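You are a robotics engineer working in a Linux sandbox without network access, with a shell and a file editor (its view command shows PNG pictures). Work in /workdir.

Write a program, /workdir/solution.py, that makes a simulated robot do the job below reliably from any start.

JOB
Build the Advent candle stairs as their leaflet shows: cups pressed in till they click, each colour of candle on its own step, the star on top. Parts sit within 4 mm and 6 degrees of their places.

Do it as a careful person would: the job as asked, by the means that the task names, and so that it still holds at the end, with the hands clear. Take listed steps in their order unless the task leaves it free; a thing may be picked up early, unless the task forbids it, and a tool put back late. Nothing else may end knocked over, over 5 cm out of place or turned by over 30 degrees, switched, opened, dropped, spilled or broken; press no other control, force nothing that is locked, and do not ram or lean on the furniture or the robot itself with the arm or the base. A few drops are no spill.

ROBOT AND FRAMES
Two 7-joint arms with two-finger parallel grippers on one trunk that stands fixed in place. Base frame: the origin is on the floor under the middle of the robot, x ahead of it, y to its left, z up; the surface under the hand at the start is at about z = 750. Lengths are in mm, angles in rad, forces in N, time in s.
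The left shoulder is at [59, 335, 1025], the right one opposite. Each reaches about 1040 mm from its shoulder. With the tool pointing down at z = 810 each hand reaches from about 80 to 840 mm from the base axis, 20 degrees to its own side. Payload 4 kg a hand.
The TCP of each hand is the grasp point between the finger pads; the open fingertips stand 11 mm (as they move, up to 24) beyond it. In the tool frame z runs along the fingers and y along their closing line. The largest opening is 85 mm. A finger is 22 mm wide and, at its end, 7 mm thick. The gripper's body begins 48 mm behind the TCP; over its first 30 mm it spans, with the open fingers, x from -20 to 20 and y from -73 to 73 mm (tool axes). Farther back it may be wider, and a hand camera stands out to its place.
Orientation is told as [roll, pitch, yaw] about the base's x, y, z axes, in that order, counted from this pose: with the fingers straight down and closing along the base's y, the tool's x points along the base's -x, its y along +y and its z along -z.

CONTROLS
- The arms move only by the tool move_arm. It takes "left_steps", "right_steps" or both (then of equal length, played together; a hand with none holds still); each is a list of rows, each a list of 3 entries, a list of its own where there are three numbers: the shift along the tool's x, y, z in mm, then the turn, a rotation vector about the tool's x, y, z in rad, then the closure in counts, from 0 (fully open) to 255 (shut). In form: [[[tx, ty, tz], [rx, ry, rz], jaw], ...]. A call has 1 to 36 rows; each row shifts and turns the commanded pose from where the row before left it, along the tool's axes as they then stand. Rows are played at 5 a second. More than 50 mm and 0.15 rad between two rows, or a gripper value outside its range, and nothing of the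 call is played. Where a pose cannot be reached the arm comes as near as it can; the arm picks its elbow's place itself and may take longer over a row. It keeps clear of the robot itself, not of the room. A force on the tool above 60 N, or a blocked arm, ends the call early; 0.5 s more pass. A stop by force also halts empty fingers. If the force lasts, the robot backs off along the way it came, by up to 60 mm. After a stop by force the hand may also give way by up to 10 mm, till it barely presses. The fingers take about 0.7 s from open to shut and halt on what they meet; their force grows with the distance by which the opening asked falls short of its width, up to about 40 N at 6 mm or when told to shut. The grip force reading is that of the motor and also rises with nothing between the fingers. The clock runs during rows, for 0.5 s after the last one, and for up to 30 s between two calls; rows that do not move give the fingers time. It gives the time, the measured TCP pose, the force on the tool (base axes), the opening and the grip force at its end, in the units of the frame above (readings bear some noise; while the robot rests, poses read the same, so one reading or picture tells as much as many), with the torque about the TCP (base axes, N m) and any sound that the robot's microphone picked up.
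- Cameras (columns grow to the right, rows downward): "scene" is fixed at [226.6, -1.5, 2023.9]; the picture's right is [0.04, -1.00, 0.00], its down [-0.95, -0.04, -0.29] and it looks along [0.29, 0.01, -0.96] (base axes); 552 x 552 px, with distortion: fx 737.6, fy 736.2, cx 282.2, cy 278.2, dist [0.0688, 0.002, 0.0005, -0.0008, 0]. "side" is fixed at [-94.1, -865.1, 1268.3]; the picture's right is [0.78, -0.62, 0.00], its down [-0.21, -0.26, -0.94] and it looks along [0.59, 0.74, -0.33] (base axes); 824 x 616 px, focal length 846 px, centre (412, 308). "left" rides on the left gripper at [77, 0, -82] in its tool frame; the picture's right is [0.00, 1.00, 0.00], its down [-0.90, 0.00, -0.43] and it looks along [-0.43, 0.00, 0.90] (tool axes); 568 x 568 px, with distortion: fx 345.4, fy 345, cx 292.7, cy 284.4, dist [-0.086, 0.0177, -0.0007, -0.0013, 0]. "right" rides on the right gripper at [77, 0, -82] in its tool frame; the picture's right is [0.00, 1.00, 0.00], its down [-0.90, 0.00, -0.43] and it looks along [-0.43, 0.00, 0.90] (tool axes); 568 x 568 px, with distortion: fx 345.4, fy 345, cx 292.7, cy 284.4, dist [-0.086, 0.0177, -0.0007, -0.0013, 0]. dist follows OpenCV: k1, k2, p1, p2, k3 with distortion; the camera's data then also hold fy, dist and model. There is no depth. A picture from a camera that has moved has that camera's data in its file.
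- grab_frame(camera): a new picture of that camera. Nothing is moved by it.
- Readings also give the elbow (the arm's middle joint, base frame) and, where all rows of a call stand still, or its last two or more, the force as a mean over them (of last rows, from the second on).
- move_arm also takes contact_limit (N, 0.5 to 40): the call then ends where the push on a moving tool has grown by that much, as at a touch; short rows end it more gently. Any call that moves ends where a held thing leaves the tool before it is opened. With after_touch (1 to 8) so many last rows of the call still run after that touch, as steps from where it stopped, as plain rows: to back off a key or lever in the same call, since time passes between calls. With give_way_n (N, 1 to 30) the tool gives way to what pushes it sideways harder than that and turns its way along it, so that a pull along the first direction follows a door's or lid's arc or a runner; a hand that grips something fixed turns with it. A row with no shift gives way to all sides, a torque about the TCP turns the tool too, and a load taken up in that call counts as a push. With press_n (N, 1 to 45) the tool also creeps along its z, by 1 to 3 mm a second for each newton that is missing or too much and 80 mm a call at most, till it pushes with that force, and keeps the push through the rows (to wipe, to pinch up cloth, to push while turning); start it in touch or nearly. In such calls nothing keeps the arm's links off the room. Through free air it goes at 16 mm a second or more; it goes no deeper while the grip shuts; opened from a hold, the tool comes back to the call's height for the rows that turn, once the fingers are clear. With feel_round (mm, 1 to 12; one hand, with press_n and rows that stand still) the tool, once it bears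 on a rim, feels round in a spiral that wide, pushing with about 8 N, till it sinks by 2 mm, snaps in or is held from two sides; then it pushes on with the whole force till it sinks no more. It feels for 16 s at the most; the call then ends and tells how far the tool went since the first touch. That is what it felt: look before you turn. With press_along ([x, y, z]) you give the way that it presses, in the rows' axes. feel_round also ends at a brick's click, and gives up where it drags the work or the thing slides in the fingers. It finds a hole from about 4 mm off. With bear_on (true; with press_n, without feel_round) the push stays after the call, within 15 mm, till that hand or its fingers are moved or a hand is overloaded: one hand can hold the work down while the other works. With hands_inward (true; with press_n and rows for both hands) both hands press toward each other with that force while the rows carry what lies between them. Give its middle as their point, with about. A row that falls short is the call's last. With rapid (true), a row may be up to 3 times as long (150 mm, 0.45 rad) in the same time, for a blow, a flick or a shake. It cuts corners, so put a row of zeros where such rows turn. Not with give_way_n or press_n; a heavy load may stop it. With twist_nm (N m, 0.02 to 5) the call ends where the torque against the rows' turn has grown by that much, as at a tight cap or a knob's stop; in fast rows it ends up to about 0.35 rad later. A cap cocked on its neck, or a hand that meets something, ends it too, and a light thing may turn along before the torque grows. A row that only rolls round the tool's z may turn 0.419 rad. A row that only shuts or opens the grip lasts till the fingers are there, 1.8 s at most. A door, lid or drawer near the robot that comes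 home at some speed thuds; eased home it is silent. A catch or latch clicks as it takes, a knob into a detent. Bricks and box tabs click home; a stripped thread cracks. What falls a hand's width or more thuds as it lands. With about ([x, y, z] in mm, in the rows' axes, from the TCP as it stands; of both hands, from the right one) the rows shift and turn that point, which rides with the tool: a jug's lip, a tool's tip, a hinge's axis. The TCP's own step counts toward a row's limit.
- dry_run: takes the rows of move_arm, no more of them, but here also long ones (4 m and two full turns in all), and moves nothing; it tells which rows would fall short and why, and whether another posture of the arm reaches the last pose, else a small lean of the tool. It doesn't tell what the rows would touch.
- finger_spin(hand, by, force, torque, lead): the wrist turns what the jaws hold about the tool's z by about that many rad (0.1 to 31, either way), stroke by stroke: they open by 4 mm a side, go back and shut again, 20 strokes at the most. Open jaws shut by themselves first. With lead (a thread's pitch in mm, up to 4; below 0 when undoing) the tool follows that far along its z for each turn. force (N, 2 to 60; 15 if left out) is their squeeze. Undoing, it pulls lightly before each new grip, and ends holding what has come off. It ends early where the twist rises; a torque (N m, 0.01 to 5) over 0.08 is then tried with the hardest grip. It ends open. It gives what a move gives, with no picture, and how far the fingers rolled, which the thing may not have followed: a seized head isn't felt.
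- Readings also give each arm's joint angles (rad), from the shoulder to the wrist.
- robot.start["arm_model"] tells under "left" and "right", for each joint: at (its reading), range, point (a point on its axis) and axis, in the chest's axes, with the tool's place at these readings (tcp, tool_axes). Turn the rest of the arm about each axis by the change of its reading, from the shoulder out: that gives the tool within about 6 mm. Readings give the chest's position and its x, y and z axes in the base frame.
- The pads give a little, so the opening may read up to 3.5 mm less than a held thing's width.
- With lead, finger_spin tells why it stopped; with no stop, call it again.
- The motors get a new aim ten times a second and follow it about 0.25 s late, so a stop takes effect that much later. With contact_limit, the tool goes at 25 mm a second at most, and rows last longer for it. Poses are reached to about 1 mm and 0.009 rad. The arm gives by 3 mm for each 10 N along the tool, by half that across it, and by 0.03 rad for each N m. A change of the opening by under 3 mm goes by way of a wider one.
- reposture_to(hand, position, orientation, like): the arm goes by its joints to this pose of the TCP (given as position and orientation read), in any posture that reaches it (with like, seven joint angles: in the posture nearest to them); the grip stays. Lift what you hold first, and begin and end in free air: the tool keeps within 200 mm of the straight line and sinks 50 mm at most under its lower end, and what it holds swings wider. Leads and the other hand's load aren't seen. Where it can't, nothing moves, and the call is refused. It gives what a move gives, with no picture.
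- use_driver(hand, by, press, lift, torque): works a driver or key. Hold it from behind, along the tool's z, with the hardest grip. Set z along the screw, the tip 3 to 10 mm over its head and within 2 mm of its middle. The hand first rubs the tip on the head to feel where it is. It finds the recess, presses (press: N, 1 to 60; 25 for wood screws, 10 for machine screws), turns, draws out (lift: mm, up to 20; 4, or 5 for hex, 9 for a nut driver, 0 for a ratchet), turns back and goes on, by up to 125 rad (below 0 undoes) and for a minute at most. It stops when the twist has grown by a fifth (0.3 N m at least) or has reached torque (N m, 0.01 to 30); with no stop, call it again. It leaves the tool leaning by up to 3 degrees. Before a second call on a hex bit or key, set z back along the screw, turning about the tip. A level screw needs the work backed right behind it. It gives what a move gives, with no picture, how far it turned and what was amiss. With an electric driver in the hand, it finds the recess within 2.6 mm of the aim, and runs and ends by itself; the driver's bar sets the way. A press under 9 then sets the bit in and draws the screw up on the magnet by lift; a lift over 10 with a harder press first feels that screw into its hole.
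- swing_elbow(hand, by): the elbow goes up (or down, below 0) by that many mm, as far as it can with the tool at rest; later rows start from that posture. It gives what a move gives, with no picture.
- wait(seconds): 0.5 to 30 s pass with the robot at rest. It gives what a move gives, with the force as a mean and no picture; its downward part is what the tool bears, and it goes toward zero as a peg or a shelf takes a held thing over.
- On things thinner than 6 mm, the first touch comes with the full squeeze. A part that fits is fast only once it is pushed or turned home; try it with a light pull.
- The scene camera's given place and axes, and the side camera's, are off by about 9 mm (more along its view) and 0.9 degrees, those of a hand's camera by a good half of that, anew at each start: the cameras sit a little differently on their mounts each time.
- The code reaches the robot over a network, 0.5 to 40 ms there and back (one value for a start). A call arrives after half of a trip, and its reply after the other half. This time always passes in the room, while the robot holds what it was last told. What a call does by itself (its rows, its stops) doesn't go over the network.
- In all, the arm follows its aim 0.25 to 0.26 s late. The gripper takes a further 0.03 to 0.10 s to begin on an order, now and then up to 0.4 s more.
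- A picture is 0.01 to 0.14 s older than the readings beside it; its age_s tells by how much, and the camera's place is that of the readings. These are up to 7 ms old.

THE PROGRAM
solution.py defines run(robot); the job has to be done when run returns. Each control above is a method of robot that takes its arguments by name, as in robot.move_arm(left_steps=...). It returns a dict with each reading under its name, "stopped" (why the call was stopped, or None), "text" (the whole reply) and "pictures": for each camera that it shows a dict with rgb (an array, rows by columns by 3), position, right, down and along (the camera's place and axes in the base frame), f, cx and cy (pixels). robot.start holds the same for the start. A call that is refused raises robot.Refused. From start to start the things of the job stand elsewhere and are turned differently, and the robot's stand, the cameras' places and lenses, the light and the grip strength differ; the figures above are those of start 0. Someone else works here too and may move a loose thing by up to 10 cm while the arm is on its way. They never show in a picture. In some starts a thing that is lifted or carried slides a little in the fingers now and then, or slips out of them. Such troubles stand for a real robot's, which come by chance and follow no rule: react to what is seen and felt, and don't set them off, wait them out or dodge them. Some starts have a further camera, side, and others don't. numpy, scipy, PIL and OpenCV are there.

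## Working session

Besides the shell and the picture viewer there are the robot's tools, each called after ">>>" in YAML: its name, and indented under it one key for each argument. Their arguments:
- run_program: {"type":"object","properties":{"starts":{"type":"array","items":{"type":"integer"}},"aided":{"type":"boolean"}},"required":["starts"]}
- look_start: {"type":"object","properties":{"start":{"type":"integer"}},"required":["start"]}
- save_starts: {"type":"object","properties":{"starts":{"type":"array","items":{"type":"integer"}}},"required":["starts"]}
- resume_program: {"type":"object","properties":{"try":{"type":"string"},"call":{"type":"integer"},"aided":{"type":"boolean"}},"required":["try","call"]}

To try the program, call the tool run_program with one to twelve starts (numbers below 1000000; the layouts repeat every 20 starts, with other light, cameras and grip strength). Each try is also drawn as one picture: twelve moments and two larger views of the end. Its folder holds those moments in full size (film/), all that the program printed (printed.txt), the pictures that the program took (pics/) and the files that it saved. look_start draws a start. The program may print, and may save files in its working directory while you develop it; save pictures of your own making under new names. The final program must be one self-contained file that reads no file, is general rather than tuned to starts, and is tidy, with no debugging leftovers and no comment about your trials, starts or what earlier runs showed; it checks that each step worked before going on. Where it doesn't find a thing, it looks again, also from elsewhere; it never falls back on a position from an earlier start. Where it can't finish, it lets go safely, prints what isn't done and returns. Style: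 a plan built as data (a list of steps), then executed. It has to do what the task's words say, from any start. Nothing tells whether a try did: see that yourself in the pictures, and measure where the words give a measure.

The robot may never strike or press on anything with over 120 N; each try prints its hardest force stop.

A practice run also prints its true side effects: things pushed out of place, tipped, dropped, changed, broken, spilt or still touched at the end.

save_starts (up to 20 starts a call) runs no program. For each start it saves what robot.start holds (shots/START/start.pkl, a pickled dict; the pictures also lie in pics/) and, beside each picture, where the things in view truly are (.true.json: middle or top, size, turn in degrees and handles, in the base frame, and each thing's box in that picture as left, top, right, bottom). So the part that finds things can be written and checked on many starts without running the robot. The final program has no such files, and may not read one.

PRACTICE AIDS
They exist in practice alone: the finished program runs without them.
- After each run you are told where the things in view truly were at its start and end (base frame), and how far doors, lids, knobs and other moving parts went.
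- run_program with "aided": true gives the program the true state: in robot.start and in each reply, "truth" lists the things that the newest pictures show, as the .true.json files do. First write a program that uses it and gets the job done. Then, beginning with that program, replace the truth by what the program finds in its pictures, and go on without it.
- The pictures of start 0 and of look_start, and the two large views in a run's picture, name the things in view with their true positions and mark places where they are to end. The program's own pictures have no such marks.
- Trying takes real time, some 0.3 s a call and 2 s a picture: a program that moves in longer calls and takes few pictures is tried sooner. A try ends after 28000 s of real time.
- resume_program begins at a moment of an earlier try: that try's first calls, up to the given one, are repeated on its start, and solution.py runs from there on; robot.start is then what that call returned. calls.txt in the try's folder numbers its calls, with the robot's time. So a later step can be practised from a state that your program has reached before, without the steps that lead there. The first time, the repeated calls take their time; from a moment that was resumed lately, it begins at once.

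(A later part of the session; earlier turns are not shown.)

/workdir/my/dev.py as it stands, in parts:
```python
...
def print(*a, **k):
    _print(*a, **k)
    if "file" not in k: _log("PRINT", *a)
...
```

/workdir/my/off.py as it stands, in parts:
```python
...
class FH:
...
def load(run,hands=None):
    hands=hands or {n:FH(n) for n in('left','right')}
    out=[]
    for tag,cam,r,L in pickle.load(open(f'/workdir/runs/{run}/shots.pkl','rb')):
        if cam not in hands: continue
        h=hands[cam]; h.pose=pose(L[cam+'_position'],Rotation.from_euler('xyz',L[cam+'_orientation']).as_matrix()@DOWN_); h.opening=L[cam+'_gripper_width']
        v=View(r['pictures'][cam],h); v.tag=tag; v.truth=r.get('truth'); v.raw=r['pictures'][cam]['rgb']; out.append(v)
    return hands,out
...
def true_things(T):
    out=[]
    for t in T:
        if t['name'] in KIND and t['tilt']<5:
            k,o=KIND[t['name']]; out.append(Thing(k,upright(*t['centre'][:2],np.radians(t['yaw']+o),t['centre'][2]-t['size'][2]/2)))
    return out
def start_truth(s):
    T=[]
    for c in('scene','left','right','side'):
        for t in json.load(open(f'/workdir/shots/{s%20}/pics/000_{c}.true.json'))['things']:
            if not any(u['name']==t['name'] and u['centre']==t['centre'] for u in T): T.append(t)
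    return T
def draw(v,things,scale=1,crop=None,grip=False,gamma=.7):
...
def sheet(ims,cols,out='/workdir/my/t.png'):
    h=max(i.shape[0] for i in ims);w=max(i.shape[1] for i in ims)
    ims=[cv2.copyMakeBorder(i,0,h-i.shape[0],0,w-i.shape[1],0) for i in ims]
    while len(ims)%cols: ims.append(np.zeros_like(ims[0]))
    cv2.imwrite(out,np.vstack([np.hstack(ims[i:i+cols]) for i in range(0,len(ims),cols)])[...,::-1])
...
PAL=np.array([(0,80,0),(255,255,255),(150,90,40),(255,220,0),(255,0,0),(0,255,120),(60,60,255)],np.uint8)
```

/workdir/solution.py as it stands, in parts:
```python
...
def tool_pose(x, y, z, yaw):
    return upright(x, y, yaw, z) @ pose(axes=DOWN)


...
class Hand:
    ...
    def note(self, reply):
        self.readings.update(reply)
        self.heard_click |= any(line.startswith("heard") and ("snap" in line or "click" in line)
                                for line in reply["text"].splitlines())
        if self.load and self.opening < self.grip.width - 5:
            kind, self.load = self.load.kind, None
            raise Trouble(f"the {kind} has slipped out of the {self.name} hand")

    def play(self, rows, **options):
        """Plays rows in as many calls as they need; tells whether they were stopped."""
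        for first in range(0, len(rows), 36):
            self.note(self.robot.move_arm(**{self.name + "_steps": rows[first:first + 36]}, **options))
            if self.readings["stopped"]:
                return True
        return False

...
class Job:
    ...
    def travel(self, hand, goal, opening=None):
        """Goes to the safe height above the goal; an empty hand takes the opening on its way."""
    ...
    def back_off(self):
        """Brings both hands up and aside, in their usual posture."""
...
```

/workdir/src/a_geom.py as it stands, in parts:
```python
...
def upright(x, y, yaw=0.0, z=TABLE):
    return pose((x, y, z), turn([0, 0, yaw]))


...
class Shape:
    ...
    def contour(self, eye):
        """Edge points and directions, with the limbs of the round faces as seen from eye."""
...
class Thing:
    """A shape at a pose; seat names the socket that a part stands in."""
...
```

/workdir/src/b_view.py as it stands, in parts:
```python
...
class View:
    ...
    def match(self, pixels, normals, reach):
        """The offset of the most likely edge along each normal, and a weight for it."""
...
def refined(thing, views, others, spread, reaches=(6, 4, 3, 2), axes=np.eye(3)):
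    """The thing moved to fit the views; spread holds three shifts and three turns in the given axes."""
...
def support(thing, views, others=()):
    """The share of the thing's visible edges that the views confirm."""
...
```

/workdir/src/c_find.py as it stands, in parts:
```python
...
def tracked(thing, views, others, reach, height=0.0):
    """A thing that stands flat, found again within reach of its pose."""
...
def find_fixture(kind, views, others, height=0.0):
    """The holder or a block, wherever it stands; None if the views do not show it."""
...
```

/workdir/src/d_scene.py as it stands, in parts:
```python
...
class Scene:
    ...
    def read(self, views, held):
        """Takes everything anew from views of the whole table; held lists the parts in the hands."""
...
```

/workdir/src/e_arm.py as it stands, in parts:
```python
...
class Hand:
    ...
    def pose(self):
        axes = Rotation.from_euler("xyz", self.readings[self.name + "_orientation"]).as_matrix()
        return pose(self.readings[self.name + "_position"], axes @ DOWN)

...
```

```bash
cd /workdir; cut -c1-260 runs/005_start20/log.txt | head -120
```

```text
[  64.2] CAL [array([ 1.53, -9.84,  6.7 ]), array([ 4.22,  2.62, -9.36])] cpu 17.5
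[  64.2] READ 6 views to #11 cpu 142.5 leaflets 3 {'holder': ([611.0, -47.0], 0.74), 'cup block': ([461.0, -30.0], 0.82)}
[  64.2]      cup [399. -35. 768.] t0 0.63; cup [431. 215. 768.] t0 0.63; cup [ 464. -234.  768.] t0 0.59; cup [659. 132. 768.] t0 0.58; blue [ 600. -551.  760.] t90 0.35
[  64.2] PLAN cup at [431.02 215.46 768.  ] tilt 0 -> ('holder', 'cup', 0) left cost 8.4 w26/44 h25 lean 0 yaw 1.31->1.36 cpu 4.2
[  96.5]   again #12 cup d[ 0.28 -0.29  0.  ] ev 0.66 err [ 0.31 -0.83  0.  ] tilt 0.0/0 cpu 0.2
[ 101.6]    feel 5.0 stop=False left [ 0.81 -1.23  0.61] F[0.1, -0.4, 0.3] w44.0 
[ 101.6]   again #13 cup d[0.23 0.95 0.  ] ev 0.61 err [0.54 0.12 0.  ] tilt 0.0/0 cpu 0.2
[ 103.7]    settle [0.11 0.19 0.41]
[ 105.4]    fingers 0 25.0 37.1
[ 109.5]   load #14 d[ 0.22 -0.32  0.15] r[-0.08 -0.2   0.  ] sup 0.48 err [ 0.3  -0.24  0.85] tilt 0.1/0 | seat d[-0.11 -0.08  0.  ] sup 0.80 cpu 0.6
[ 114.7]    feel 5.0 stop=False left [-1.15 -0.96 -0.35] F[-0.2, 0.4, -0.6] w25.0 bottom [607.86  49.98 780.35]
[ 114.7]   load #15 d[0.29 0.13 0.25] r[-0.04 -0.35  0.  ] sup 0.59 err [ 0.7  -0.4   0.11] tilt 0.4/0 | seat d[-0.12 -0.23  0.  ] sup 0.75 cpu 0.4
[ 118.7]    settle [-0.19  0.62 -1.01]
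[ 120.9]    feel 4.0 stop=True left [ 0.1  -0.6  -7.91] F[0.8, 0.0, 0.7] w25.0 bottom [606.77  48.74 769.91]
[ 120.9]    move_arm ['heard: snap']
[ 124.5]    feel 22.0 stop=True left [  0.1    0.3  -14.21] F[0.4, 0.4, 0.9] w25.0 bottom [606.7   48.56 762.21]
[ 126.0]    fingers 36 36.5 0.0
[ 127.8]   again #16 cup d[0.02 0.12 0.02] ev 0.69 err [ 0.64 -0.27  0.02] tilt 0.5/0 cpu 0.3
[ 127.8] PLAN cup at [658.53 132.16 768.  ] tilt 0 -> ('holder', 'cup', 1) left cost 9.9 w26/44 h27 lean 7 yaw 2.09->1.88 cpu 4.0
[ 134.0]   again #17 cup d[0.97 0.07 0.  ] ev 0.63 err [0.5  0.24 0.  ] tilt 0.0/0 cpu 0.2
[ 139.2]    feel 5.0 stop=False left [0.59 0.28 0.15] F[0.2, -0.1, -0.2] w43.5 
[ 139.2]   again #18 cup d[-0.96  0.2   0.  ] ev 0.64 err [-0.46  0.43  0.  ] tilt 0.0/0 cpu 0.2
[ 143.0]    settle [ 0.13 -0.12 -0.15]
[ 144.7]    fingers 0 25.6 37.0
[ 148.4]   load #19 d[ 0.04 -0.1  -0.33] r[-0.04 -0.81 -0.  ] sup 0.65 err [ 0.43 -0.61  0.72] tilt 0.9/0 | seat d[0.2  0.06 0.  ] sup 0.80 cpu 0.5
[ 153.2]    feel 5.0 stop=False left [-1.18  0.74  0.23] F[0.5, -0.3, -0.7] w25.6 bottom [610.45   0.05 791.77]
[ 153.2]   load #20 d[-0.02 -0.09 -0.1 ] r[-0.05 -0.35 -0.  ] sup 0.60 err [0.54 0.03 0.86] tilt 0.2/1 | seat d[-0.43 -0.27  0.  ] sup 0.65 cpu 0.5
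[ 156.5]    settle [ 0.27  0.04 -0.07]
[ 158.6]    feel 4.0 stop=True left [-0.5   0.   -7.47] F[1.1, 0.2, -2.2] w25.6 bottom [608.92   0.51 781.47]
[ 158.6]    move_arm ['heard: snap']
[ 162.1]    feel 22.0 stop=False left [  0.     0.1  -14.37] F[-5.6, 5.5, 19.1] w25.6 bottom [609.05   0.14 774.39]
[ 164.5]    fingers 36 36.4 0.1
[ 166.2] PRINT cup on step 2: the left hand did not get where it was sent
[ 189.4] READ 6 views to #26 cpu 88.1 leaflets 3 {'holder': ([611.0, -47.0], 0.74), 'cup block': ([461.0, -30.0], 0.82), 'star block': ([635.0, -256.0], 0.71)}
[ 189.4]      cup ('holder', 0) t0 0.56; cup ('holder', 1) t0 0.55; yellow ('star block', 0) t1 0.70; star ('star block', 0) t1 0.65; cup [399. -35. 768.] t0 0.63; cup [ 464. -234.  768.] t0 0.60; blue [ 611. -552.  760.] t90 0.35
[ 189.4] PLAN cup at [399.49 -35.14 768.  ] tilt 0 -> ('holder', 'cup', 2) right cost 9.1 w26/44 h27 lean 7 yaw 3.14->-1.78 cpu 4.9
[ 224.3]   again #27 cup d[-0.87 -0.41  0.  ] ev 0.70 err [-0.38 -0.55  0.  ] tilt 0.0/0 cpu 0.2
[ 229.4]    feel 5.0 stop=False left [ 1.11  0.75 -0.25] F[0.0, 1.0, 0.2] w44.4 
[ 229.4]   again #28 cup d[-0.15 -0.28  0.  ] ev 0.64 err [-0.52 -0.83  0.  ] tilt 0.0/0 cpu 0.2
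[ 231.4]    settle [-0.29  0.   -0.04]
[ 232.9]    fingers 0 25.4 36.7
[ 238.2]   load #29 d[-0.43  0.66 -0.36] r[ 0.2  -0.46  0.01] sup 0.53 err [ 0.71 -0.69  0.5 ] tilt 0.5/0 | seat d[-0.16 -0.01  0.  ] sup 0.81 cpu 0.6
[ 242.4]    feel 5.0 stop=False left [0.01 0.43 0.19] F[-0.6, 0.2, -0.2] w25.4 bottom [611.09 -47.51 803.82]
[ 242.4]   load #30 d[-0.05 -0.05 -0.09] r[ 0.01 -0.38  0.  ] sup 0.53 err [ 1.11 -0.51 -0.1 ] tilt 0.3/1 | seat d[ 0.21 -0.18  0.  ] sup 0.77 cpu 0.6
[ 244.9]    settle [-0.   -0.16 -0.6 ]
[ 247.0]    feel 4.0 stop=True left [-0.2  0.5 -7.9] F[-0.2, 0.2, -0.4] w25.4 bottom [611.64 -47.76 793.9 ]
[ 247.0]    move_arm ['heard: snap']
[ 250.8]    feel 22.0 stop=True left [  0.3  -0.2 -14.1] F[-0.7, 0.9, 1.2] w25.1 bottom [611.43 -47.49 786.11]
[ 252.5]    fingers 36 36.5 0.1
[ 254.0]   again #31 cup d[-0.37  0.07  0.01] ev 0.62 err [ 0.13 -0.19  0.01] tilt 0.6/0 cpu 0.3
[ 254.0] PLAN cup at [ 463.79 -234.18  768.  ] tilt 0 -> ('holder', 'cup', 3) right cost 8.5 w26/44 h25 lean 0 yaw 1.57->1.62 cpu 2.2
[ 262.1]   again #32 cup d[-0.6  -0.11  0.  ] ev 0.55 err [-0.8  -0.28  0.  ] tilt 0.0/0 cpu 0.1
[ 267.2]    feel 5.0 stop=False left [ 1.   -1.28  0.11] F[-0.2, -0.4, 0.1] w43.9 
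[ 267.2]   again #33 cup d[-0.22  0.37  0.  ] ev 0.61 err [-1.02  0.08  0.  ] tilt 0.0/0 cpu 0.2
[ 271.0]    settle [ 0.64 -0.53  0.21]
[ 272.7]    fingers 0 25.7 37.1
[ 276.8]   load #34 d[0.14 0.57 0.18] r[ 0.25 -0.26  0.  ] sup 0.49 err [-1.09  0.41  0.43] tilt 0.5/1 | seat d[-0.77  0.56  0.  ] sup 0.67 cpu 0.5
[ 280.5]    feel 5.0 stop=False left [-0.3   0.31  0.67] F[0.2, 0.4, -0.4] w25.7 bottom [613.25 -94.82 815.33]
[ 280.5]   load #35 d[-0.18  0.15 -0.23] r[-0.   -0.86 -0.  ] sup 0.50 err [-1.01  0.01  0.55] tilt 1.1/0 | seat d[-0.01  0.1   0.  ] sup 0.61 cpu 0.4
[ 284.6]    settle [-0.37  0.52 -0.28]
[ 286.8]    feel 4.0 stop=True left [ 0.7  -0.1  -6.88] F[1.2, 0.3, -3.4] w25.7 bottom [612.37 -95.   804.88]
[ 286.8]    move_arm ['heard: snap']
[ 290.1]    feel 22.0 stop=False left [ -0.2    0.   -13.88] F[-7.4, -3.2, 18.5] w25.7 bottom [612.76 -94.95 797.88]
[ 292.1]    fingers 36 36.1 0.1
[ 293.6] PRINT cup on step 4: the right hand did not get where it was sent
[ 321.0] READ 6 views to #41 cpu 47.3 leaflets 3 {'holder': ([611.0, -47.0], 0.73), 'cup block': ([461.0, -30.0], 0.81), 'star block': ([636.0, -256.0], 0.7)}
[ 321.0]      cup ('holder', 0) t0 0.56; cup ('holder', 1) t0 0.56; cup ('holder', 2) t0 0.58; cup ('holder', 3) t0 0.55; yellow ('star block', 0) t1 0.69; star ('star block', 0) t1 0.64; blue [ 600. -551.  760.] t90 0.38
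[ 370.2] READ 6 views to #47 cpu 42.3 leaflets 3 {'holder': ([611.0, -47.0], 0.73), 'cup block': ([461.0, -30.0], 0.81), 'star block': ([636.0, -256.0], 0.71)}
[ 370.2]      cup ('holder', 0) t0 0.58; cup ('holder', 1) t0 0.56; cup ('holder', 2) t0 0.58; cup ('holder', 3) t0 0.57; yellow ('star block', 0) t1 0.71; star ('star block', 0) t1 0.63; blue [ 600. -551.  760.] t90 0.37
[ 426.8] READ 14 views to #55 cpu 9.1 leaflets 3 {'holder': ([612.0, -47.0], 0.74), 'cup block': ([461.0, -30.0], 0.76), 'star block': ([635.0, -256.0], 0.7), 'candle block': ([582.0, 240.0], 0.73)}
[ 426.8]      cup ('holder', 0) t0 0.58; cup ('holder', 1) t0 0.58; cup ('holder', 2) t0 0.59; cup ('holder', 3) t0 0.58; yellow ('star block', 0) t1 0.71; star ('star block', 0) t1 0.64; blue ('candle block', 0) t1 0.73; red ('candle block', 1) t1 0.70; green
[ 426.8] PLAN red at [581.66 240.13 807.96] tilt 1 -> ('holder', 'candle', 0) left cost 7.8 w20/36 h70 lean 7 yaw 2.84->2.93 cpu 3.2
[ 445.5]   again #56 candle d[-1.43 -0.34 -0.03] ev 0.65 err [-0.42  0.17 -0.06] tilt 0.3/0 cpu 0.2
[ 449.1]    feel 5.0 stop=False left [ 0.48 -0.12  0.36] F[0.0, -1.1, -0.2] w36.6 
[ 449.1]   again #57 candle d[-0.58 -0.18 -0.04] ev 0.72 err [-0.7   0.02 -0.11] tilt 0.3/0 cpu 0.1
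[ 452.9]    settle [ 0.28 -0.58  0.42]
[ 454.6]    fingers 0 19.8 36.7
[ 458.6]   load #58 d[ 0.38 -0.24  0.12] r[0.43 0.35 0.01] sup 0.64 err [-0.92  0.22 -0.47] tilt 0.6/1 | seat d[-0.68 -0.05  0.  ] sup 0.82 cpu 0.5
[ 462.8]    feel 5.0 stop=False left [-0.03 -0.49 -1.32] F[0.4, -0.7, -0.4] w19.8 bottom [606.16  49.01 805.32]
[ 462.8]   load #59 d[ 0.33 -0.14  0.48] r[0.08 0.17 0.  ] sup 0.60 err [-0.68  0.11 -1.11] tilt 0.3/0 | seat d[ 0.18 -0.    0.  ] sup 0.78 cpu 0.3
[ 466.8]    settle [-0.22 -0.19 -0.38]
[ 470.5]    feel 4.0 stop=False left [0.9  0.1  1.02] F[-0.3, 0.4, -1.0] w19.8 bottom [605.27  48.8  776.98]
[ 472.1]    feel 8.0 stop=True left [  0.1   0.  -14. ] F[-1.0, 1.5, 0.2] w19.8 bottom [605.38  48.68 776.98]
[ 473.6]    fingers 30 30.6 0.2
[ 475.2]   again #60 candle d[-0.3   0.12 -0.02] ev 0.63 err [ 0.04 -0.42 -0.02] tilt 0.3/0 cpu 0.3
[ 484.0] PLAN yellow at [ 674.32 -251.43  807.92] tilt 1 -> ('holder', 'candle', 1) right cost 8.8 w20/36 h70 lean 7 yaw -2.23->-2.04 cpu 3.6
[ 487.8]   again #61 candle d[-0.82  0.02 -0.02] ev 0.58 err [ 0.08 -0.46 -0.1 ] tilt 0.2/0 cpu 0.1
[ 492.0]    feel 5.0 stop=False left [ 0.08  0.32 -0.37] F[-0.4, 0.4, 0.3] w36.4 
[ 492.0]   again #62 candle d[-0.73 -0.59 -0.04] ev 0.70 err [-0.33 -1.01 -0.14] tilt 0.5/0 cpu 0.2
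[ 495.9]    settle [0.46 0.71 0.08]
[ 497.6]    fingers 0 18.9 36.7
[ 502.1]   load #63 d[ 0.35 -0.18  0.08] r[0.12 0.24 0.  ] sup 0.63 err [-0.15 -0.94 -0.17] tilt 0.3/0 | seat d[-0.63 -0.    0.  ] sup 0.81 cpu 0.3
[ 506.4]    feel 5.0 stop=False left [ 1.45 -0.8   1.67] F[-0.2, -0.2, -0.1] w18.9 bottom [606.32   1.58 814.33]
[ 506.4]   load #64 d[-25.05  -0.99  -3.5 ] r[  1.09 -14.64   0.04] sup 0.63 err [ -6.23 -11.7   -1.08] tilt 14.8/0 | seat d[ 0.63 -0.33  0.  ] sup 0.77 cpu 0.5
[ 510.8]    settle [ 0.23 -0.84 -0.82]
[ 514.5]    feel 4.0 stop=False left [-1.   -0.1  -0.52] F[1.4, 2.2, 1.2] w18.9 bottom [609.69   1.71 790.5 ]
[ 517.0]    feel 8.0 stop=True left [-1.5 -1.5 -5.5] F[0.4, 1.6, 1.9] w18.9 bottom [611.57   3.99 781.47]
[ 518.5]    fingers 30 30.0 0.0
[ 520.0]   again #65 candle d[-1.81  0.98  0.02] ev 0.30 err [ -9.35 -13.41   4.01] tilt 1.3/16 cpu 0.2
[ 526.6] PLAN green at [528.4  255.83 807.81] tilt 1 -> ('holder', 'candle', 2) left cost 8.4 w20/36 h70 lean 15 yaw 1.80->1.88 cpu 3.3
[ 529.8]   again #66 candle d[-0.54  0.67 -0.02] ev 0.61 err [ 0.35  0.23 -0.22] tilt 0.9/0 cpu 0.2
[ 534.7]    feel 5.0 stop=False left [ 0.45  0.22 -0.42] F[0.0, -0.5, -0.3] w36.4 
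[ 534.7]   again #67 candle d[ 0.23  0.58 -0.01] ev 0.68 err [ 0.37  0.78 -0.23] tilt 0.9/0 cpu 0.2
[ 536.7]    settle [ 0.09 -0.07 -0.16]
[ 538.4]    fingers 0 20.0 37.1
[ 543.4]   load #68 d[ 0.78 -0.5   0.05] r[0.05 0.72 0.  ] sup 0.54 err [ 0.27  1.35 -0.45] tilt 0.8/1 | seat d[0.78 0.86 0.  ] sup 0.74 cpu 0.4
[ 547.8]    feel 5.0 stop=False left [ 0.39 -0.96 -0.02] F[-0.7, -0.1, -0.3] w20.0 bottom [611.11 -45.9  828.03]
[ 547.8]   load #69 d[-0.02  0.04  0.1 ] r[-0.07 -0.29 -0.  ] sup 0.57 err [ 0.18  0.94 -0.07] tilt 0.2/0 | seat d[-0.14 -0.29  0.  ] sup 0.72 cpu 0.5
[ 552.0]    settle [-0.21 -1.03  0.57]
[ 555.5]    feel 4.0 stop=False left [ 0.2   0.7  -0.83] F[-1.0, 0.3, -0.8] w20.0 bottom [611.34 -46.7  802.83]
[ 557.2]    feel 8.0 stop=True left [ -0.2   -0.1  -14.13] F[0.3, 0.3, 1.1] w20.0 bottom [611.49 -46.45 802.12]
[ 558.7]    fingers 30 30.3 0.0
[ 560.2]   again #70 candle d[-0.04  0.09 -0.01] ev 0.70 err [ 0.48 -0.15 -0.01] tilt 0.3/0 cpu 0.3
[ 560.2] PLAN blue at [633.76 224.21 807.98] tilt 1 -> ('holder', 'candle', 3) left cost 9.6 w20/36 h70 lean 15 yaw 2.32->2.15 cpu 4.9
[ 567.8]   again #71 candle d[-0.41  0.37 -0.02] ev 0.66 err [ 0.73  0.33 -0.04] tilt 0.9/0 cpu 0.2
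[ 573.2]    feel 5.0 stop=False left [ 0.85 -0.83 -0.55] F[0.0, 0.1, 0.3] w36.5 
[ 573.2]   again #72 candle d[-0.76  0.34 -0.03] ev 0.71 err [ 0.14  0.78 -0.07] tilt 0.9/0 cpu 0.2
[ 574.3]    settle [ 0.17 -0.05 -0.06]
[ 576.0]    fingers 0 20.0 36.6
[ 581.6]   load #73 d[ 1.35 -0.63  0.78] r[0.3  0.79 0.02] sup 0.61 err [0.04 0.04 0.04] tilt 1.1/1 | seat d[0.06 0.33 0.  ] sup 0.76 cpu 0.5
```

View /workdir/runs/005_start20/film.png

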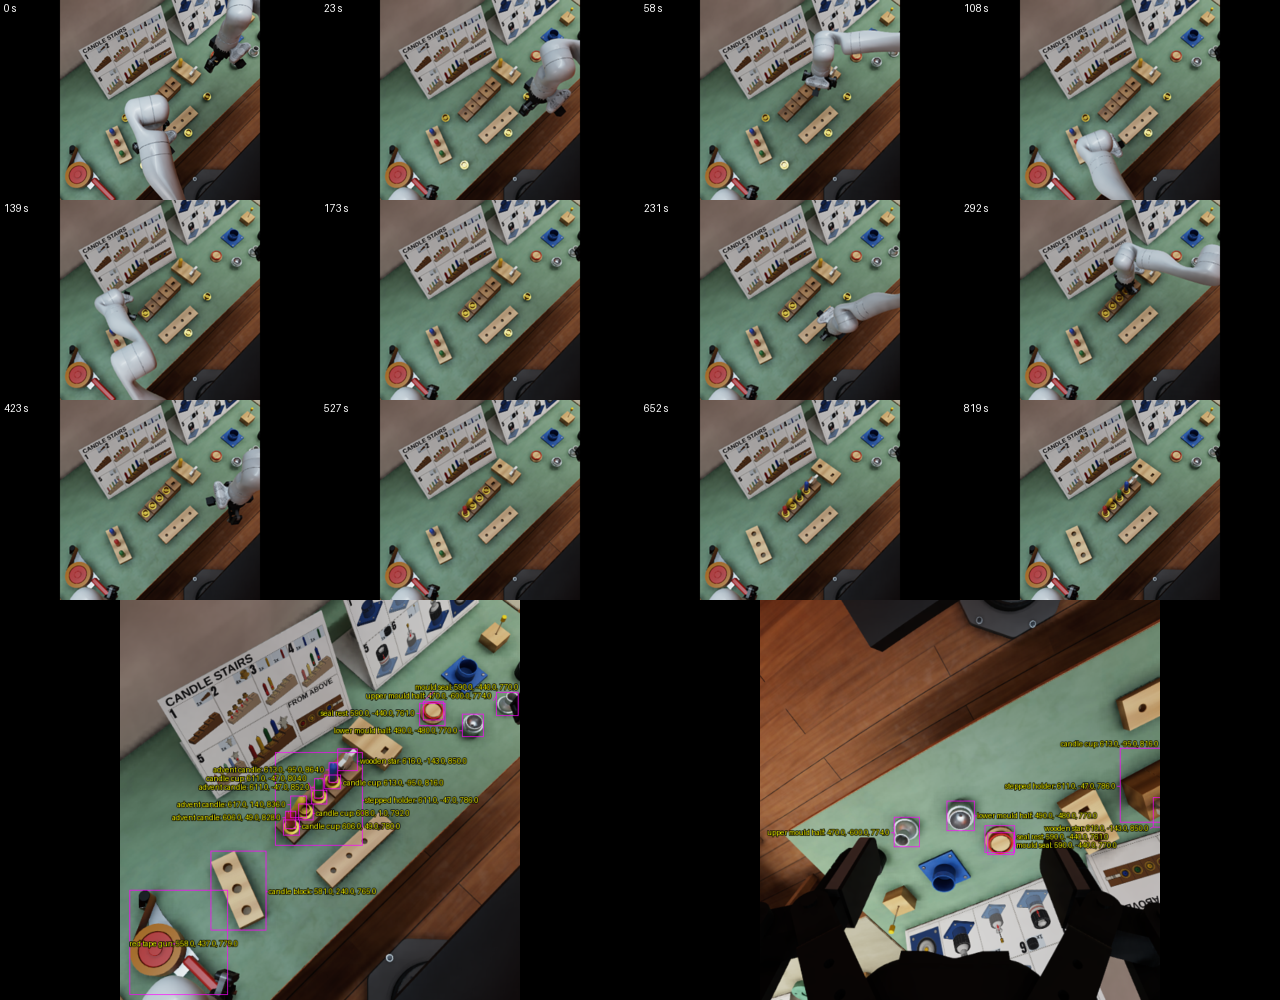

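```bash
cd /workdir; python3 - <<'E'
p='/workdir/my/off.py'; s=open(p).read()
s+='''
def loadc(run):
    hands={n:FH(n) for n in('left','right')}
    for n,(m,c) in pickle.load(open(f'/workdir/runs/{run}/cal.pkl','rb')).items(): hands[n].mount=m; hands[n].table_chroma=c
    return load(run,hands)
'''
open(p,'w').write(s)
E
cat > my/t2.py <<'E'
exec(open('my/off.py').read())
hands,V=loadc('005_start20')
S=V[:6]; T=true_things(start_truth(0))
ims=[cv2.resize(draw(v,[t for t in T if 'block' in t.kind]),None,fx=.6,fy=.6,interpolation=cv2.INTER_AREA) for v in S[:3]]+[cv2.resize(PAL[v.tints],None,fx=.6,fy=.6,interpolation=0) for v in S[:3]]
sheet(ims,3)
print([h.table_chroma for h in hands.values()])
for t in T:
    if 'block' in t.kind:
        t0=time.time(); f=find_fixture(t.kind,S,[u for u in T if u.kind=='holder']); print(t.kind,support(t,S),support(tracked(t,S,[],8),S),f and f.pose[:3,3],time.time()-t0)
E
python3 my/t2.py
```

```text
[array([-0.2, -0.2], dtype=float32), array([-0.19, -0.15], dtype=float32)]
candle block 0.662465994709463 0.6897348307605016 None 2.7268307209014893
cup block 0.776672397387192 0.8159946924713668 [460.55 -29.85 750.  ] 1.1622679233551025
star block 0.5947453563842251 0.6495276040721192 None 3.3754146099090576
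```

View /workdir/my/t.png

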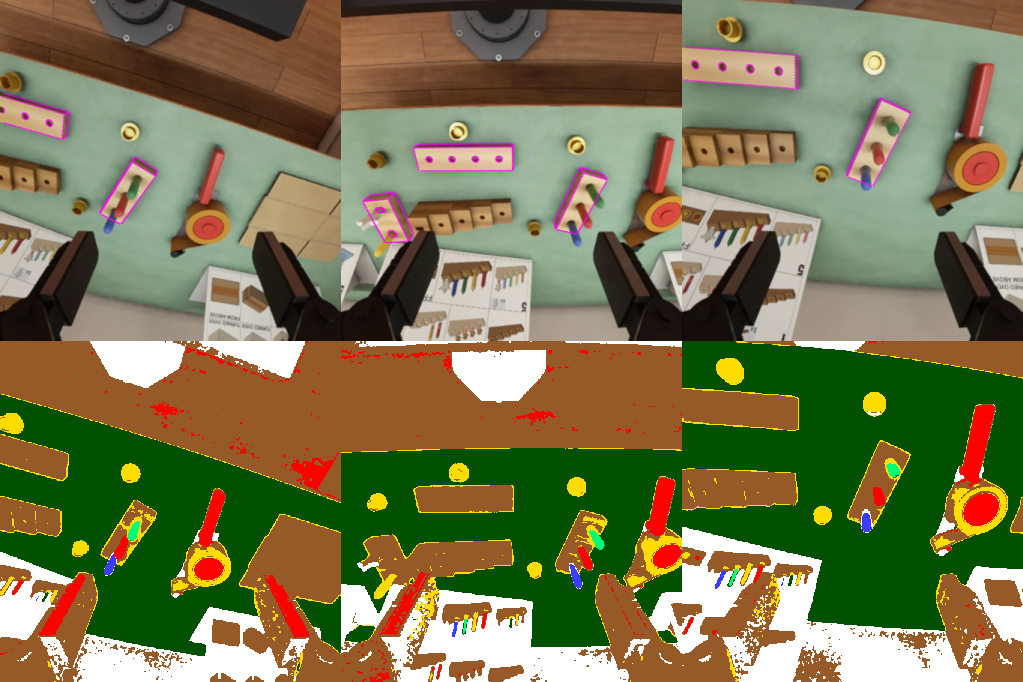

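```bash
cd /workdir; cat > my/t2.py <<'E'
exec(open('my/off.py').read())
hands,V=loadc('005_start20')
ims=[]
for i in (63,64,65):
    v=V[i]; t=min([t for t in v.truth if t['name']=='advent candle'],key=lambda t:np.linalg.norm(np.array(t['centre'])-v.tool[:3,3])); c=np.array(t['centre'])
    p=Thing('candle',upright(c[0],c[1],0,c[2]-50),'yellow')
    if i<65:
        p=refined(p,[v],[],[.5,.5,.5,.01,.01,0],(3,2)); print(support(p,[v]))
        _,px,n=v.contour(p); o,w=v.match(px,n,3); print(len(px),np.c_[px,o,w].round(1)[::4].tolist())
    ims.append(draw(v,[p],1.5,(170,130,410,500),grip=True))
sheet(ims,3)
E
python3 my/t2.py; grep -n "yellow\|PRINT\|READ" runs/005_start20/log.txt | cut -c1-420 | tail -12
```

```text
0.6362009521226675
84 [[302.5, 287.4, -0.5, 0.8], [294.4, 279.6, -0.0, 1.0], [282.9, 277.9, -0.8, 0.9], [272.6, 282.9, -0.4, 0.9], [267.6, 292.6, 0.4, 0.9], [303.6, 290.0, 0.6, 0.8], [301.0, 417.3, 1.2, 1.0], [274.0, 426.6, -0.1, 1.0], [288.7, 425.7, 0.2, 1.0], [304.7, 297.6, -0.1, 0.9], [305.2, 302.9, 0.6, 0.9], [305.8, 308.7, 0.1, 0.9], [306.4, 315.0, -0.8, 1.0], [307.6, 407.8, 0.2, 1.0], [267.4, 293.2, -0.4, 0.9], [266.4, 298.2, -0.3, 0.9], [265.3, 303.7, -0.1, 0.9], [264.1, 309.7, 0.1, 0.9], [262.7, 316.2, 0.5, 0.9], [261.2, 323.4, -1.2, 1.0], [252.4, 405.2, -1.1, 0.8]]
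0.5167961113529037
83 [[302.6, 286.3, 2.6, 0.8], [294.5, 278.5, -2.1, 1.0], [283.1, 276.7, 0.1, 0.9], [272.8, 281.7, 0.0, 0.7], [267.8, 291.3, 0.9, 1.0], [303.7, 288.8, -0.3, 0.9], [259.0, 416.1, -0.7, 1.0], [270.2, 425.0, 0.0, 1.0], [291.3, 423.8, 1.1, 1.0], [304.9, 297.9, -0.2, 1.0], [305.4, 303.4, -2.3, 1.0], [305.9, 309.5, 1.0, 0.9], [307.0, 407.4, -0.7, 0.9], [267.7, 292.0, -0.7, 0.9], [266.6, 297.1, 0.5, 1.0], [265.5, 302.6, -0.2, 0.9], [264.2, 308.7, 0.0, 0.9], [262.8, 315.3, 0.2, 0.8], [261.3, 322.6, -1.3, 1.0], [259.7, 330.6, -1.5, 0.6], [253.0, 406.4, -1.6, 0.9]]
142:[ 674.0] READ 6 views to #86 cpu 23.7 leaflets 3 {'holder': ([612.0, -47.0], 0.67), 'cup block': ([461.0, -30.0], 0.8), 'star block': ([636.0, -256.0], 0.63), 'candle block': ([582.0, 240.0], 0.75)}
143:[ 674.0]      cup ('holder', 0) t0 0.56; cup ('holder', 1) t0 0.37; cup ('holder', 2) t0 0.58; cup ('holder', 3) t0 0.51; red ('holder', 0) t0 0.68; green ('holder', 2) t0 0.69; blue ('holder', 3) t0 0.72; star ('holder', 4) t1 0.64; yellow [ 636. -286.  760.] t90 0.74
144:[ 674.0] PRINT yellow candle on step 2: there is no way to take hold of a candle
145:[ 721.7] READ 6 views to #92 cpu 27.2 leaflets 3 {'holder': ([611.0, -47.0], 0.68), 'cup block': ([461.0, -30.0], 0.83), 'star block': ([635.0, -256.0], 0.65), 'candle block': ([582.0, 240.0], 0.74)}
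146:[ 721.7]      cup ('holder', 0) t0 0.56; cup ('holder', 1) t0 0.37; cup ('holder', 2) t0 0.60; cup ('holder', 3) t0 0.52; red ('holder', 0) t0 0.67; green ('holder', 2) t1 0.71; blue ('holder', 3) t0 0.73; star ('holder', 4) t1 0.66; yellow [ 634. -286.  760.] t90 0.74
147:[ 721.7] PRINT yellow candle on step 2: there is no way to take hold of a candle
148:[ 771.4] READ 6 views to #98 cpu 25.2 leaflets 3 {'holder': ([611.0, -47.0], 0.67), 'cup block': ([461.0, -30.0], 0.82), 'star block': ([635.0, -256.0], 0.65), 'candle block': ([582.0, 240.0], 0.72)}
149:[ 771.4]      cup ('holder', 0) t0 0.56; cup ('holder', 1) t0 0.37; cup ('holder', 2) t0 0.60; cup ('holder', 3) t0 0.53; red ('holder', 0) t0 0.65; green ('holder', 2) t0 0.70; blue ('holder', 3) t0 0.73; star ('holder', 4) t1 0.64; yellow [ 634. -286.  760.] t90 0.74
150:[ 771.4] PRINT yellow candle on step 2: there is no way to take hold of a candle
151:[ 818.6] READ 6 views to #104 cpu 3.3 leaflets 3 {'holder': ([611.0, -47.0], 0.69), 'cup block': ([461.0, -30.0], 0.81), 'star block': ([635.0, -256.0], 0.64), 'candle block': ([582.0, 240.0], 0.74)}
152:[ 818.6]      cup ('holder', 0) t0 0.54; cup ('holder', 1) t0 0.39; cup ('holder', 2) t0 0.59; cup ('holder', 3) t0 0.52; red ('holder', 0) t0 0.68; yellow ('holder', 1) t1 0.26; green ('holder', 2) t0 0.70; blue ('holder', 3) t0 0.73; star ('holder', 4) t1 0.65
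153:[ 818.6] PRINT The candle stairs are built.
```

View /workdir/my/t.png

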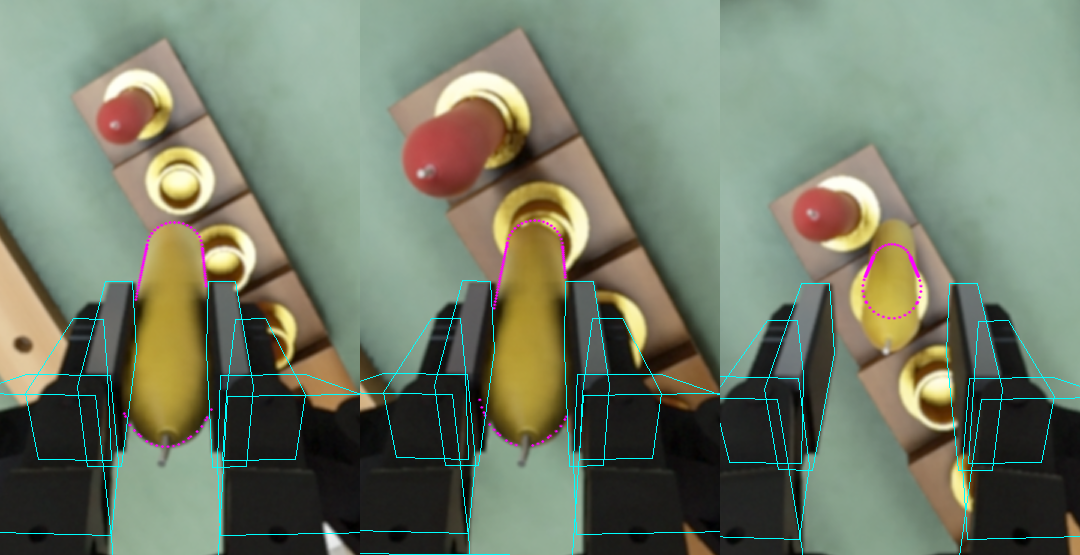

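```bash
cd /workdir; cat src/*.py > solution.py; cat >> solution.py <<'E'
np.set_printoptions(precision=2,suppress=True)
def run(robot):
    j=Job(robot); h=j.hands[0]; j.back_off()
    def P(): return h.pose[:3,3].copy()
    def mv(d,n=1,still=0):
        R=h.pose[:3,:3]; a=P()
        h.play([[(R.T@np.array(d,float)/n).tolist(),[0,0,0],h.jaw]]*n+[[[0,0,0],[0,0,0],h.jaw]]*still)
        return P()-a
    g=tool_pose(600,50,960,1.5); j.travel(h,g,30); print('after travel',P()-g[:3,3])
    for i in range(3): a=P(); h.note(robot.wait(seconds=0.5)); print(' wait',P()-a)
    print('zero',[mv([0,0,0]) for i in range(3)])
    for ax in range(3):
        out=[]
        for d in (0.5,0.5,0.5,-0.5,-0.5,-0.5,1,1,-1,-1,2,-2):
            v=np.zeros(3); v[ax]=d; out.append((d,mv(v,1,1).round(1).tolist()))
        print(ax,out)
    for k in range(2):
        print('down',[mv([0,0,-6],4).round(1).tolist() for i in range(5)])
        a=P(); h.note(robot.wait(seconds=2)); print(' wait',P()-a)
        print('up',[mv([0,0,6],4).round(1).tolist() for i in range(5)])
        a=P(); h.note(robot.wait(seconds=2)); print(' wait',P()-a)
    print('big',[mv(d,4,1).round(1).tolist() for d in ([20,0,0],[-20,0,0],[0,20,0],[0,-20,0],[0,0,20],[0,0,-20])])
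E
```

```text
(no output)
```

>>> run_program:
  starts: [20]
  aided: true

```text
start 20: the program ran to its end; ended at 97 s after 81 calls; force stops 0; side effects: none; picture: runs/006_start20/film.png
truly, at the start (base frame, mm): stepped holder middle [611.0, -47.0, 786.0], turned -87.0 degrees; advent candle middle [581.0, 240.0, 808.0], turned 73.0 degrees; advent candle middle [674.0, -251.0, 808.0], turned 97.0 degrees; advent candle middle [528.0, 256.0, 808.0], turned 73.0 degrees; advent candle middle [633.0, 224.0, 808.0], turned 73.0 degrees; wooden star middle [594.0, -261.0, 808.0], turned -83.0 degrees; candle cup middle [659.0, 132.0, 768.0], turned -110.0 degrees; candle cup middle [431.0, 216.0, 768.0], turned -176.0 degrees; candle cup middle [399.0, -35.0, 768.0], turned -101.0 degrees; candle cup middle [464.0, -234.0, 768.0], turned -142.0 degrees; star block middle [634.0, -256.0, 765.0], turned -83.0 degrees; candle block middle [581.0, 240.0, 765.0], turned -107.0 degrees; mould seal middle [590.0, -440.0, 770.0], turned 90.0 degrees; cup block middle [460.0, -30.0, 761.0], turned -90.0 degrees; seal rest middle [590.0, -440.0, 761.0], turned 90.0 degrees; lower mould half middle [490.0, -480.0, 770.0], turned 90.0 degrees
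truly, at the end (base frame, mm): stepped holder middle [611.0, -47.0, 786.0], turned -87.0 degrees; advent candle middle [581.0, 240.0, 808.0], turned 73.0 degrees; advent candle middle [674.0, -251.0, 808.0], turned 97.0 degrees; advent candle middle [528.0, 256.0, 808.0], turned 73.0 degrees; advent candle middle [633.0, 224.0, 808.0], turned 73.0 degrees; wooden star middle [594.0, -261.0, 808.0], turned -83.0 degrees; candle cup middle [659.0, 132.0, 768.0], turned -110.0 degrees; candle cup middle [431.0, 216.0, 768.0], turned -176.0 degrees; candle cup middle [399.0, -35.0, 768.0], turned -101.0 degrees; candle cup middle [464.0, -234.0, 768.0], turned -142.0 degrees; cup block middle [460.0, -30.0, 761.0], turned -90.0 degrees; candle block middle [581.0, 240.0, 765.0], turned -107.0 degrees; candle stairs leaflet middle [855.0, -92.0, 883.0], turned -99.0 degrees; star block middle [634.0, -256.0, 765.0], turned -83.0 degrees; lower mould half middle [490.0, -480.0, 770.0], turned 90.0 degrees; upper mould half middle [470.0, -600.0, 774.0], turned 90.0 degrees
after travel [-0.2 -2.1  2. ]
 wait [-0.8  0.5  1.1]
 wait [0. 0. 0.]
 wait [-0.1 -0.1  0. ]
zero [array([0.1, 0.1, 0. ]), array([0., 0., 0.]), array([-0.1, -0.1,  0. ])]
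0 [(0.5, [0.8, -0.2, -0.3]), (0.5, [0.9, 0.5, -0.1]), (0.5, [0.5, -0.7, -0.1]), (-0.5, [0.0, 0.0, 0.2]), (-0.5, [-1.3, -0.1, 0.3]), (-0.5, [0.0, 0.1, -0.3]), (1, [0.0, 0.0, 0.1]), (1, [1.3, -0.1, -0.3]), (-1, [0.0, 0.0, 0.3]), (-1, [-1.1, 0.0, 0.2]), (2, [1.2, 0.1, -0.4]), (-2, [-1.6, -0.1, 0.4])]
1 [(0.5, [0.1, 0.0, -0.3]), (0.5, [0.0, 1.3, 0.0]), (0.5, [0.0, -0.1, -0.1]), (-0.5, [0.0, 0.0, 0.0]), (-0.5, [0.0, 0.0, 0.1]), (-0.5, [0.1, -1.3, -0.3]), (1, [-0.1, 1.4, 0.3]), (1, [0.0, 0.0, -0.2]), (-1, [0.0, -0.1, 0.0]), (-1, [0.1, -1.2, -0.3]), (2, [-0.2, 2.1, -0.2]), (-2, [0.1, -2.1, 0.1])]
2 [(0.5, [-0.1, 0.0, 1.1]), (0.5, [-0.1, 0.1, -0.1]), (0.5, [0.4, 0.0, 1.4]), (-0.5, [-0.1, 0.1, -0.1]), (-0.5, [-0.1, -0.1, -1.3]), (-0.5, [0.0, -0.1, 0.1]), (1, [0.1, 0.1, 0.0]), (1, [0.2, -0.2, 1.2]), (-1, [-0.2, 0.3, -1.0]), (-1, [-0.1, -0.2, -1.4]), (2, [0.1, 0.2, 2.3]), (-2, [-0.2, -0.1, -2.2])]
down [[-0.6, 0.4, -5.9], [0.7, 0.1, -6.1], [0.0, -0.1, -5.9], [0.4, -0.9, -6.4], [-0.1, 0.4, -5.9]]
 wait [-0.1  0.   0.2]
up [[-0.5, 0.2, 6.6], [0.3, -0.1, 5.8], [-0.2, -0.1, 5.4], [0.1, 0.2, 6.1], [-0.3, -0.2, 6.6]]
 wait [-0.1  0.  -0.3]
down [[0.1, 0.1, -6.1], [0.1, 0.0, -5.3], [0.1, -0.1, -6.3], [0.0, 0.2, -6.6], [0.4, -0.1, -5.4]]
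 wait [0.  0.  0.3]
up [[-0.6, 0.3, 5.8], [0.3, -0.1, 5.6], [-0.4, 0.1, 6.4], [0.1, -0.2, 6.2], [0.7, 0.0, 5.7]]
 wait [-0.1  0.  -0.3]
big [[19.4, 0.5, 0.2], [-19.4, 0.2, 0.1], [-0.6, 19.6, -0.1], [0.4, -20.8, -0.4], [-0.5, 0.8, 20.5], [0.4, -0.3, -21.0]]
```

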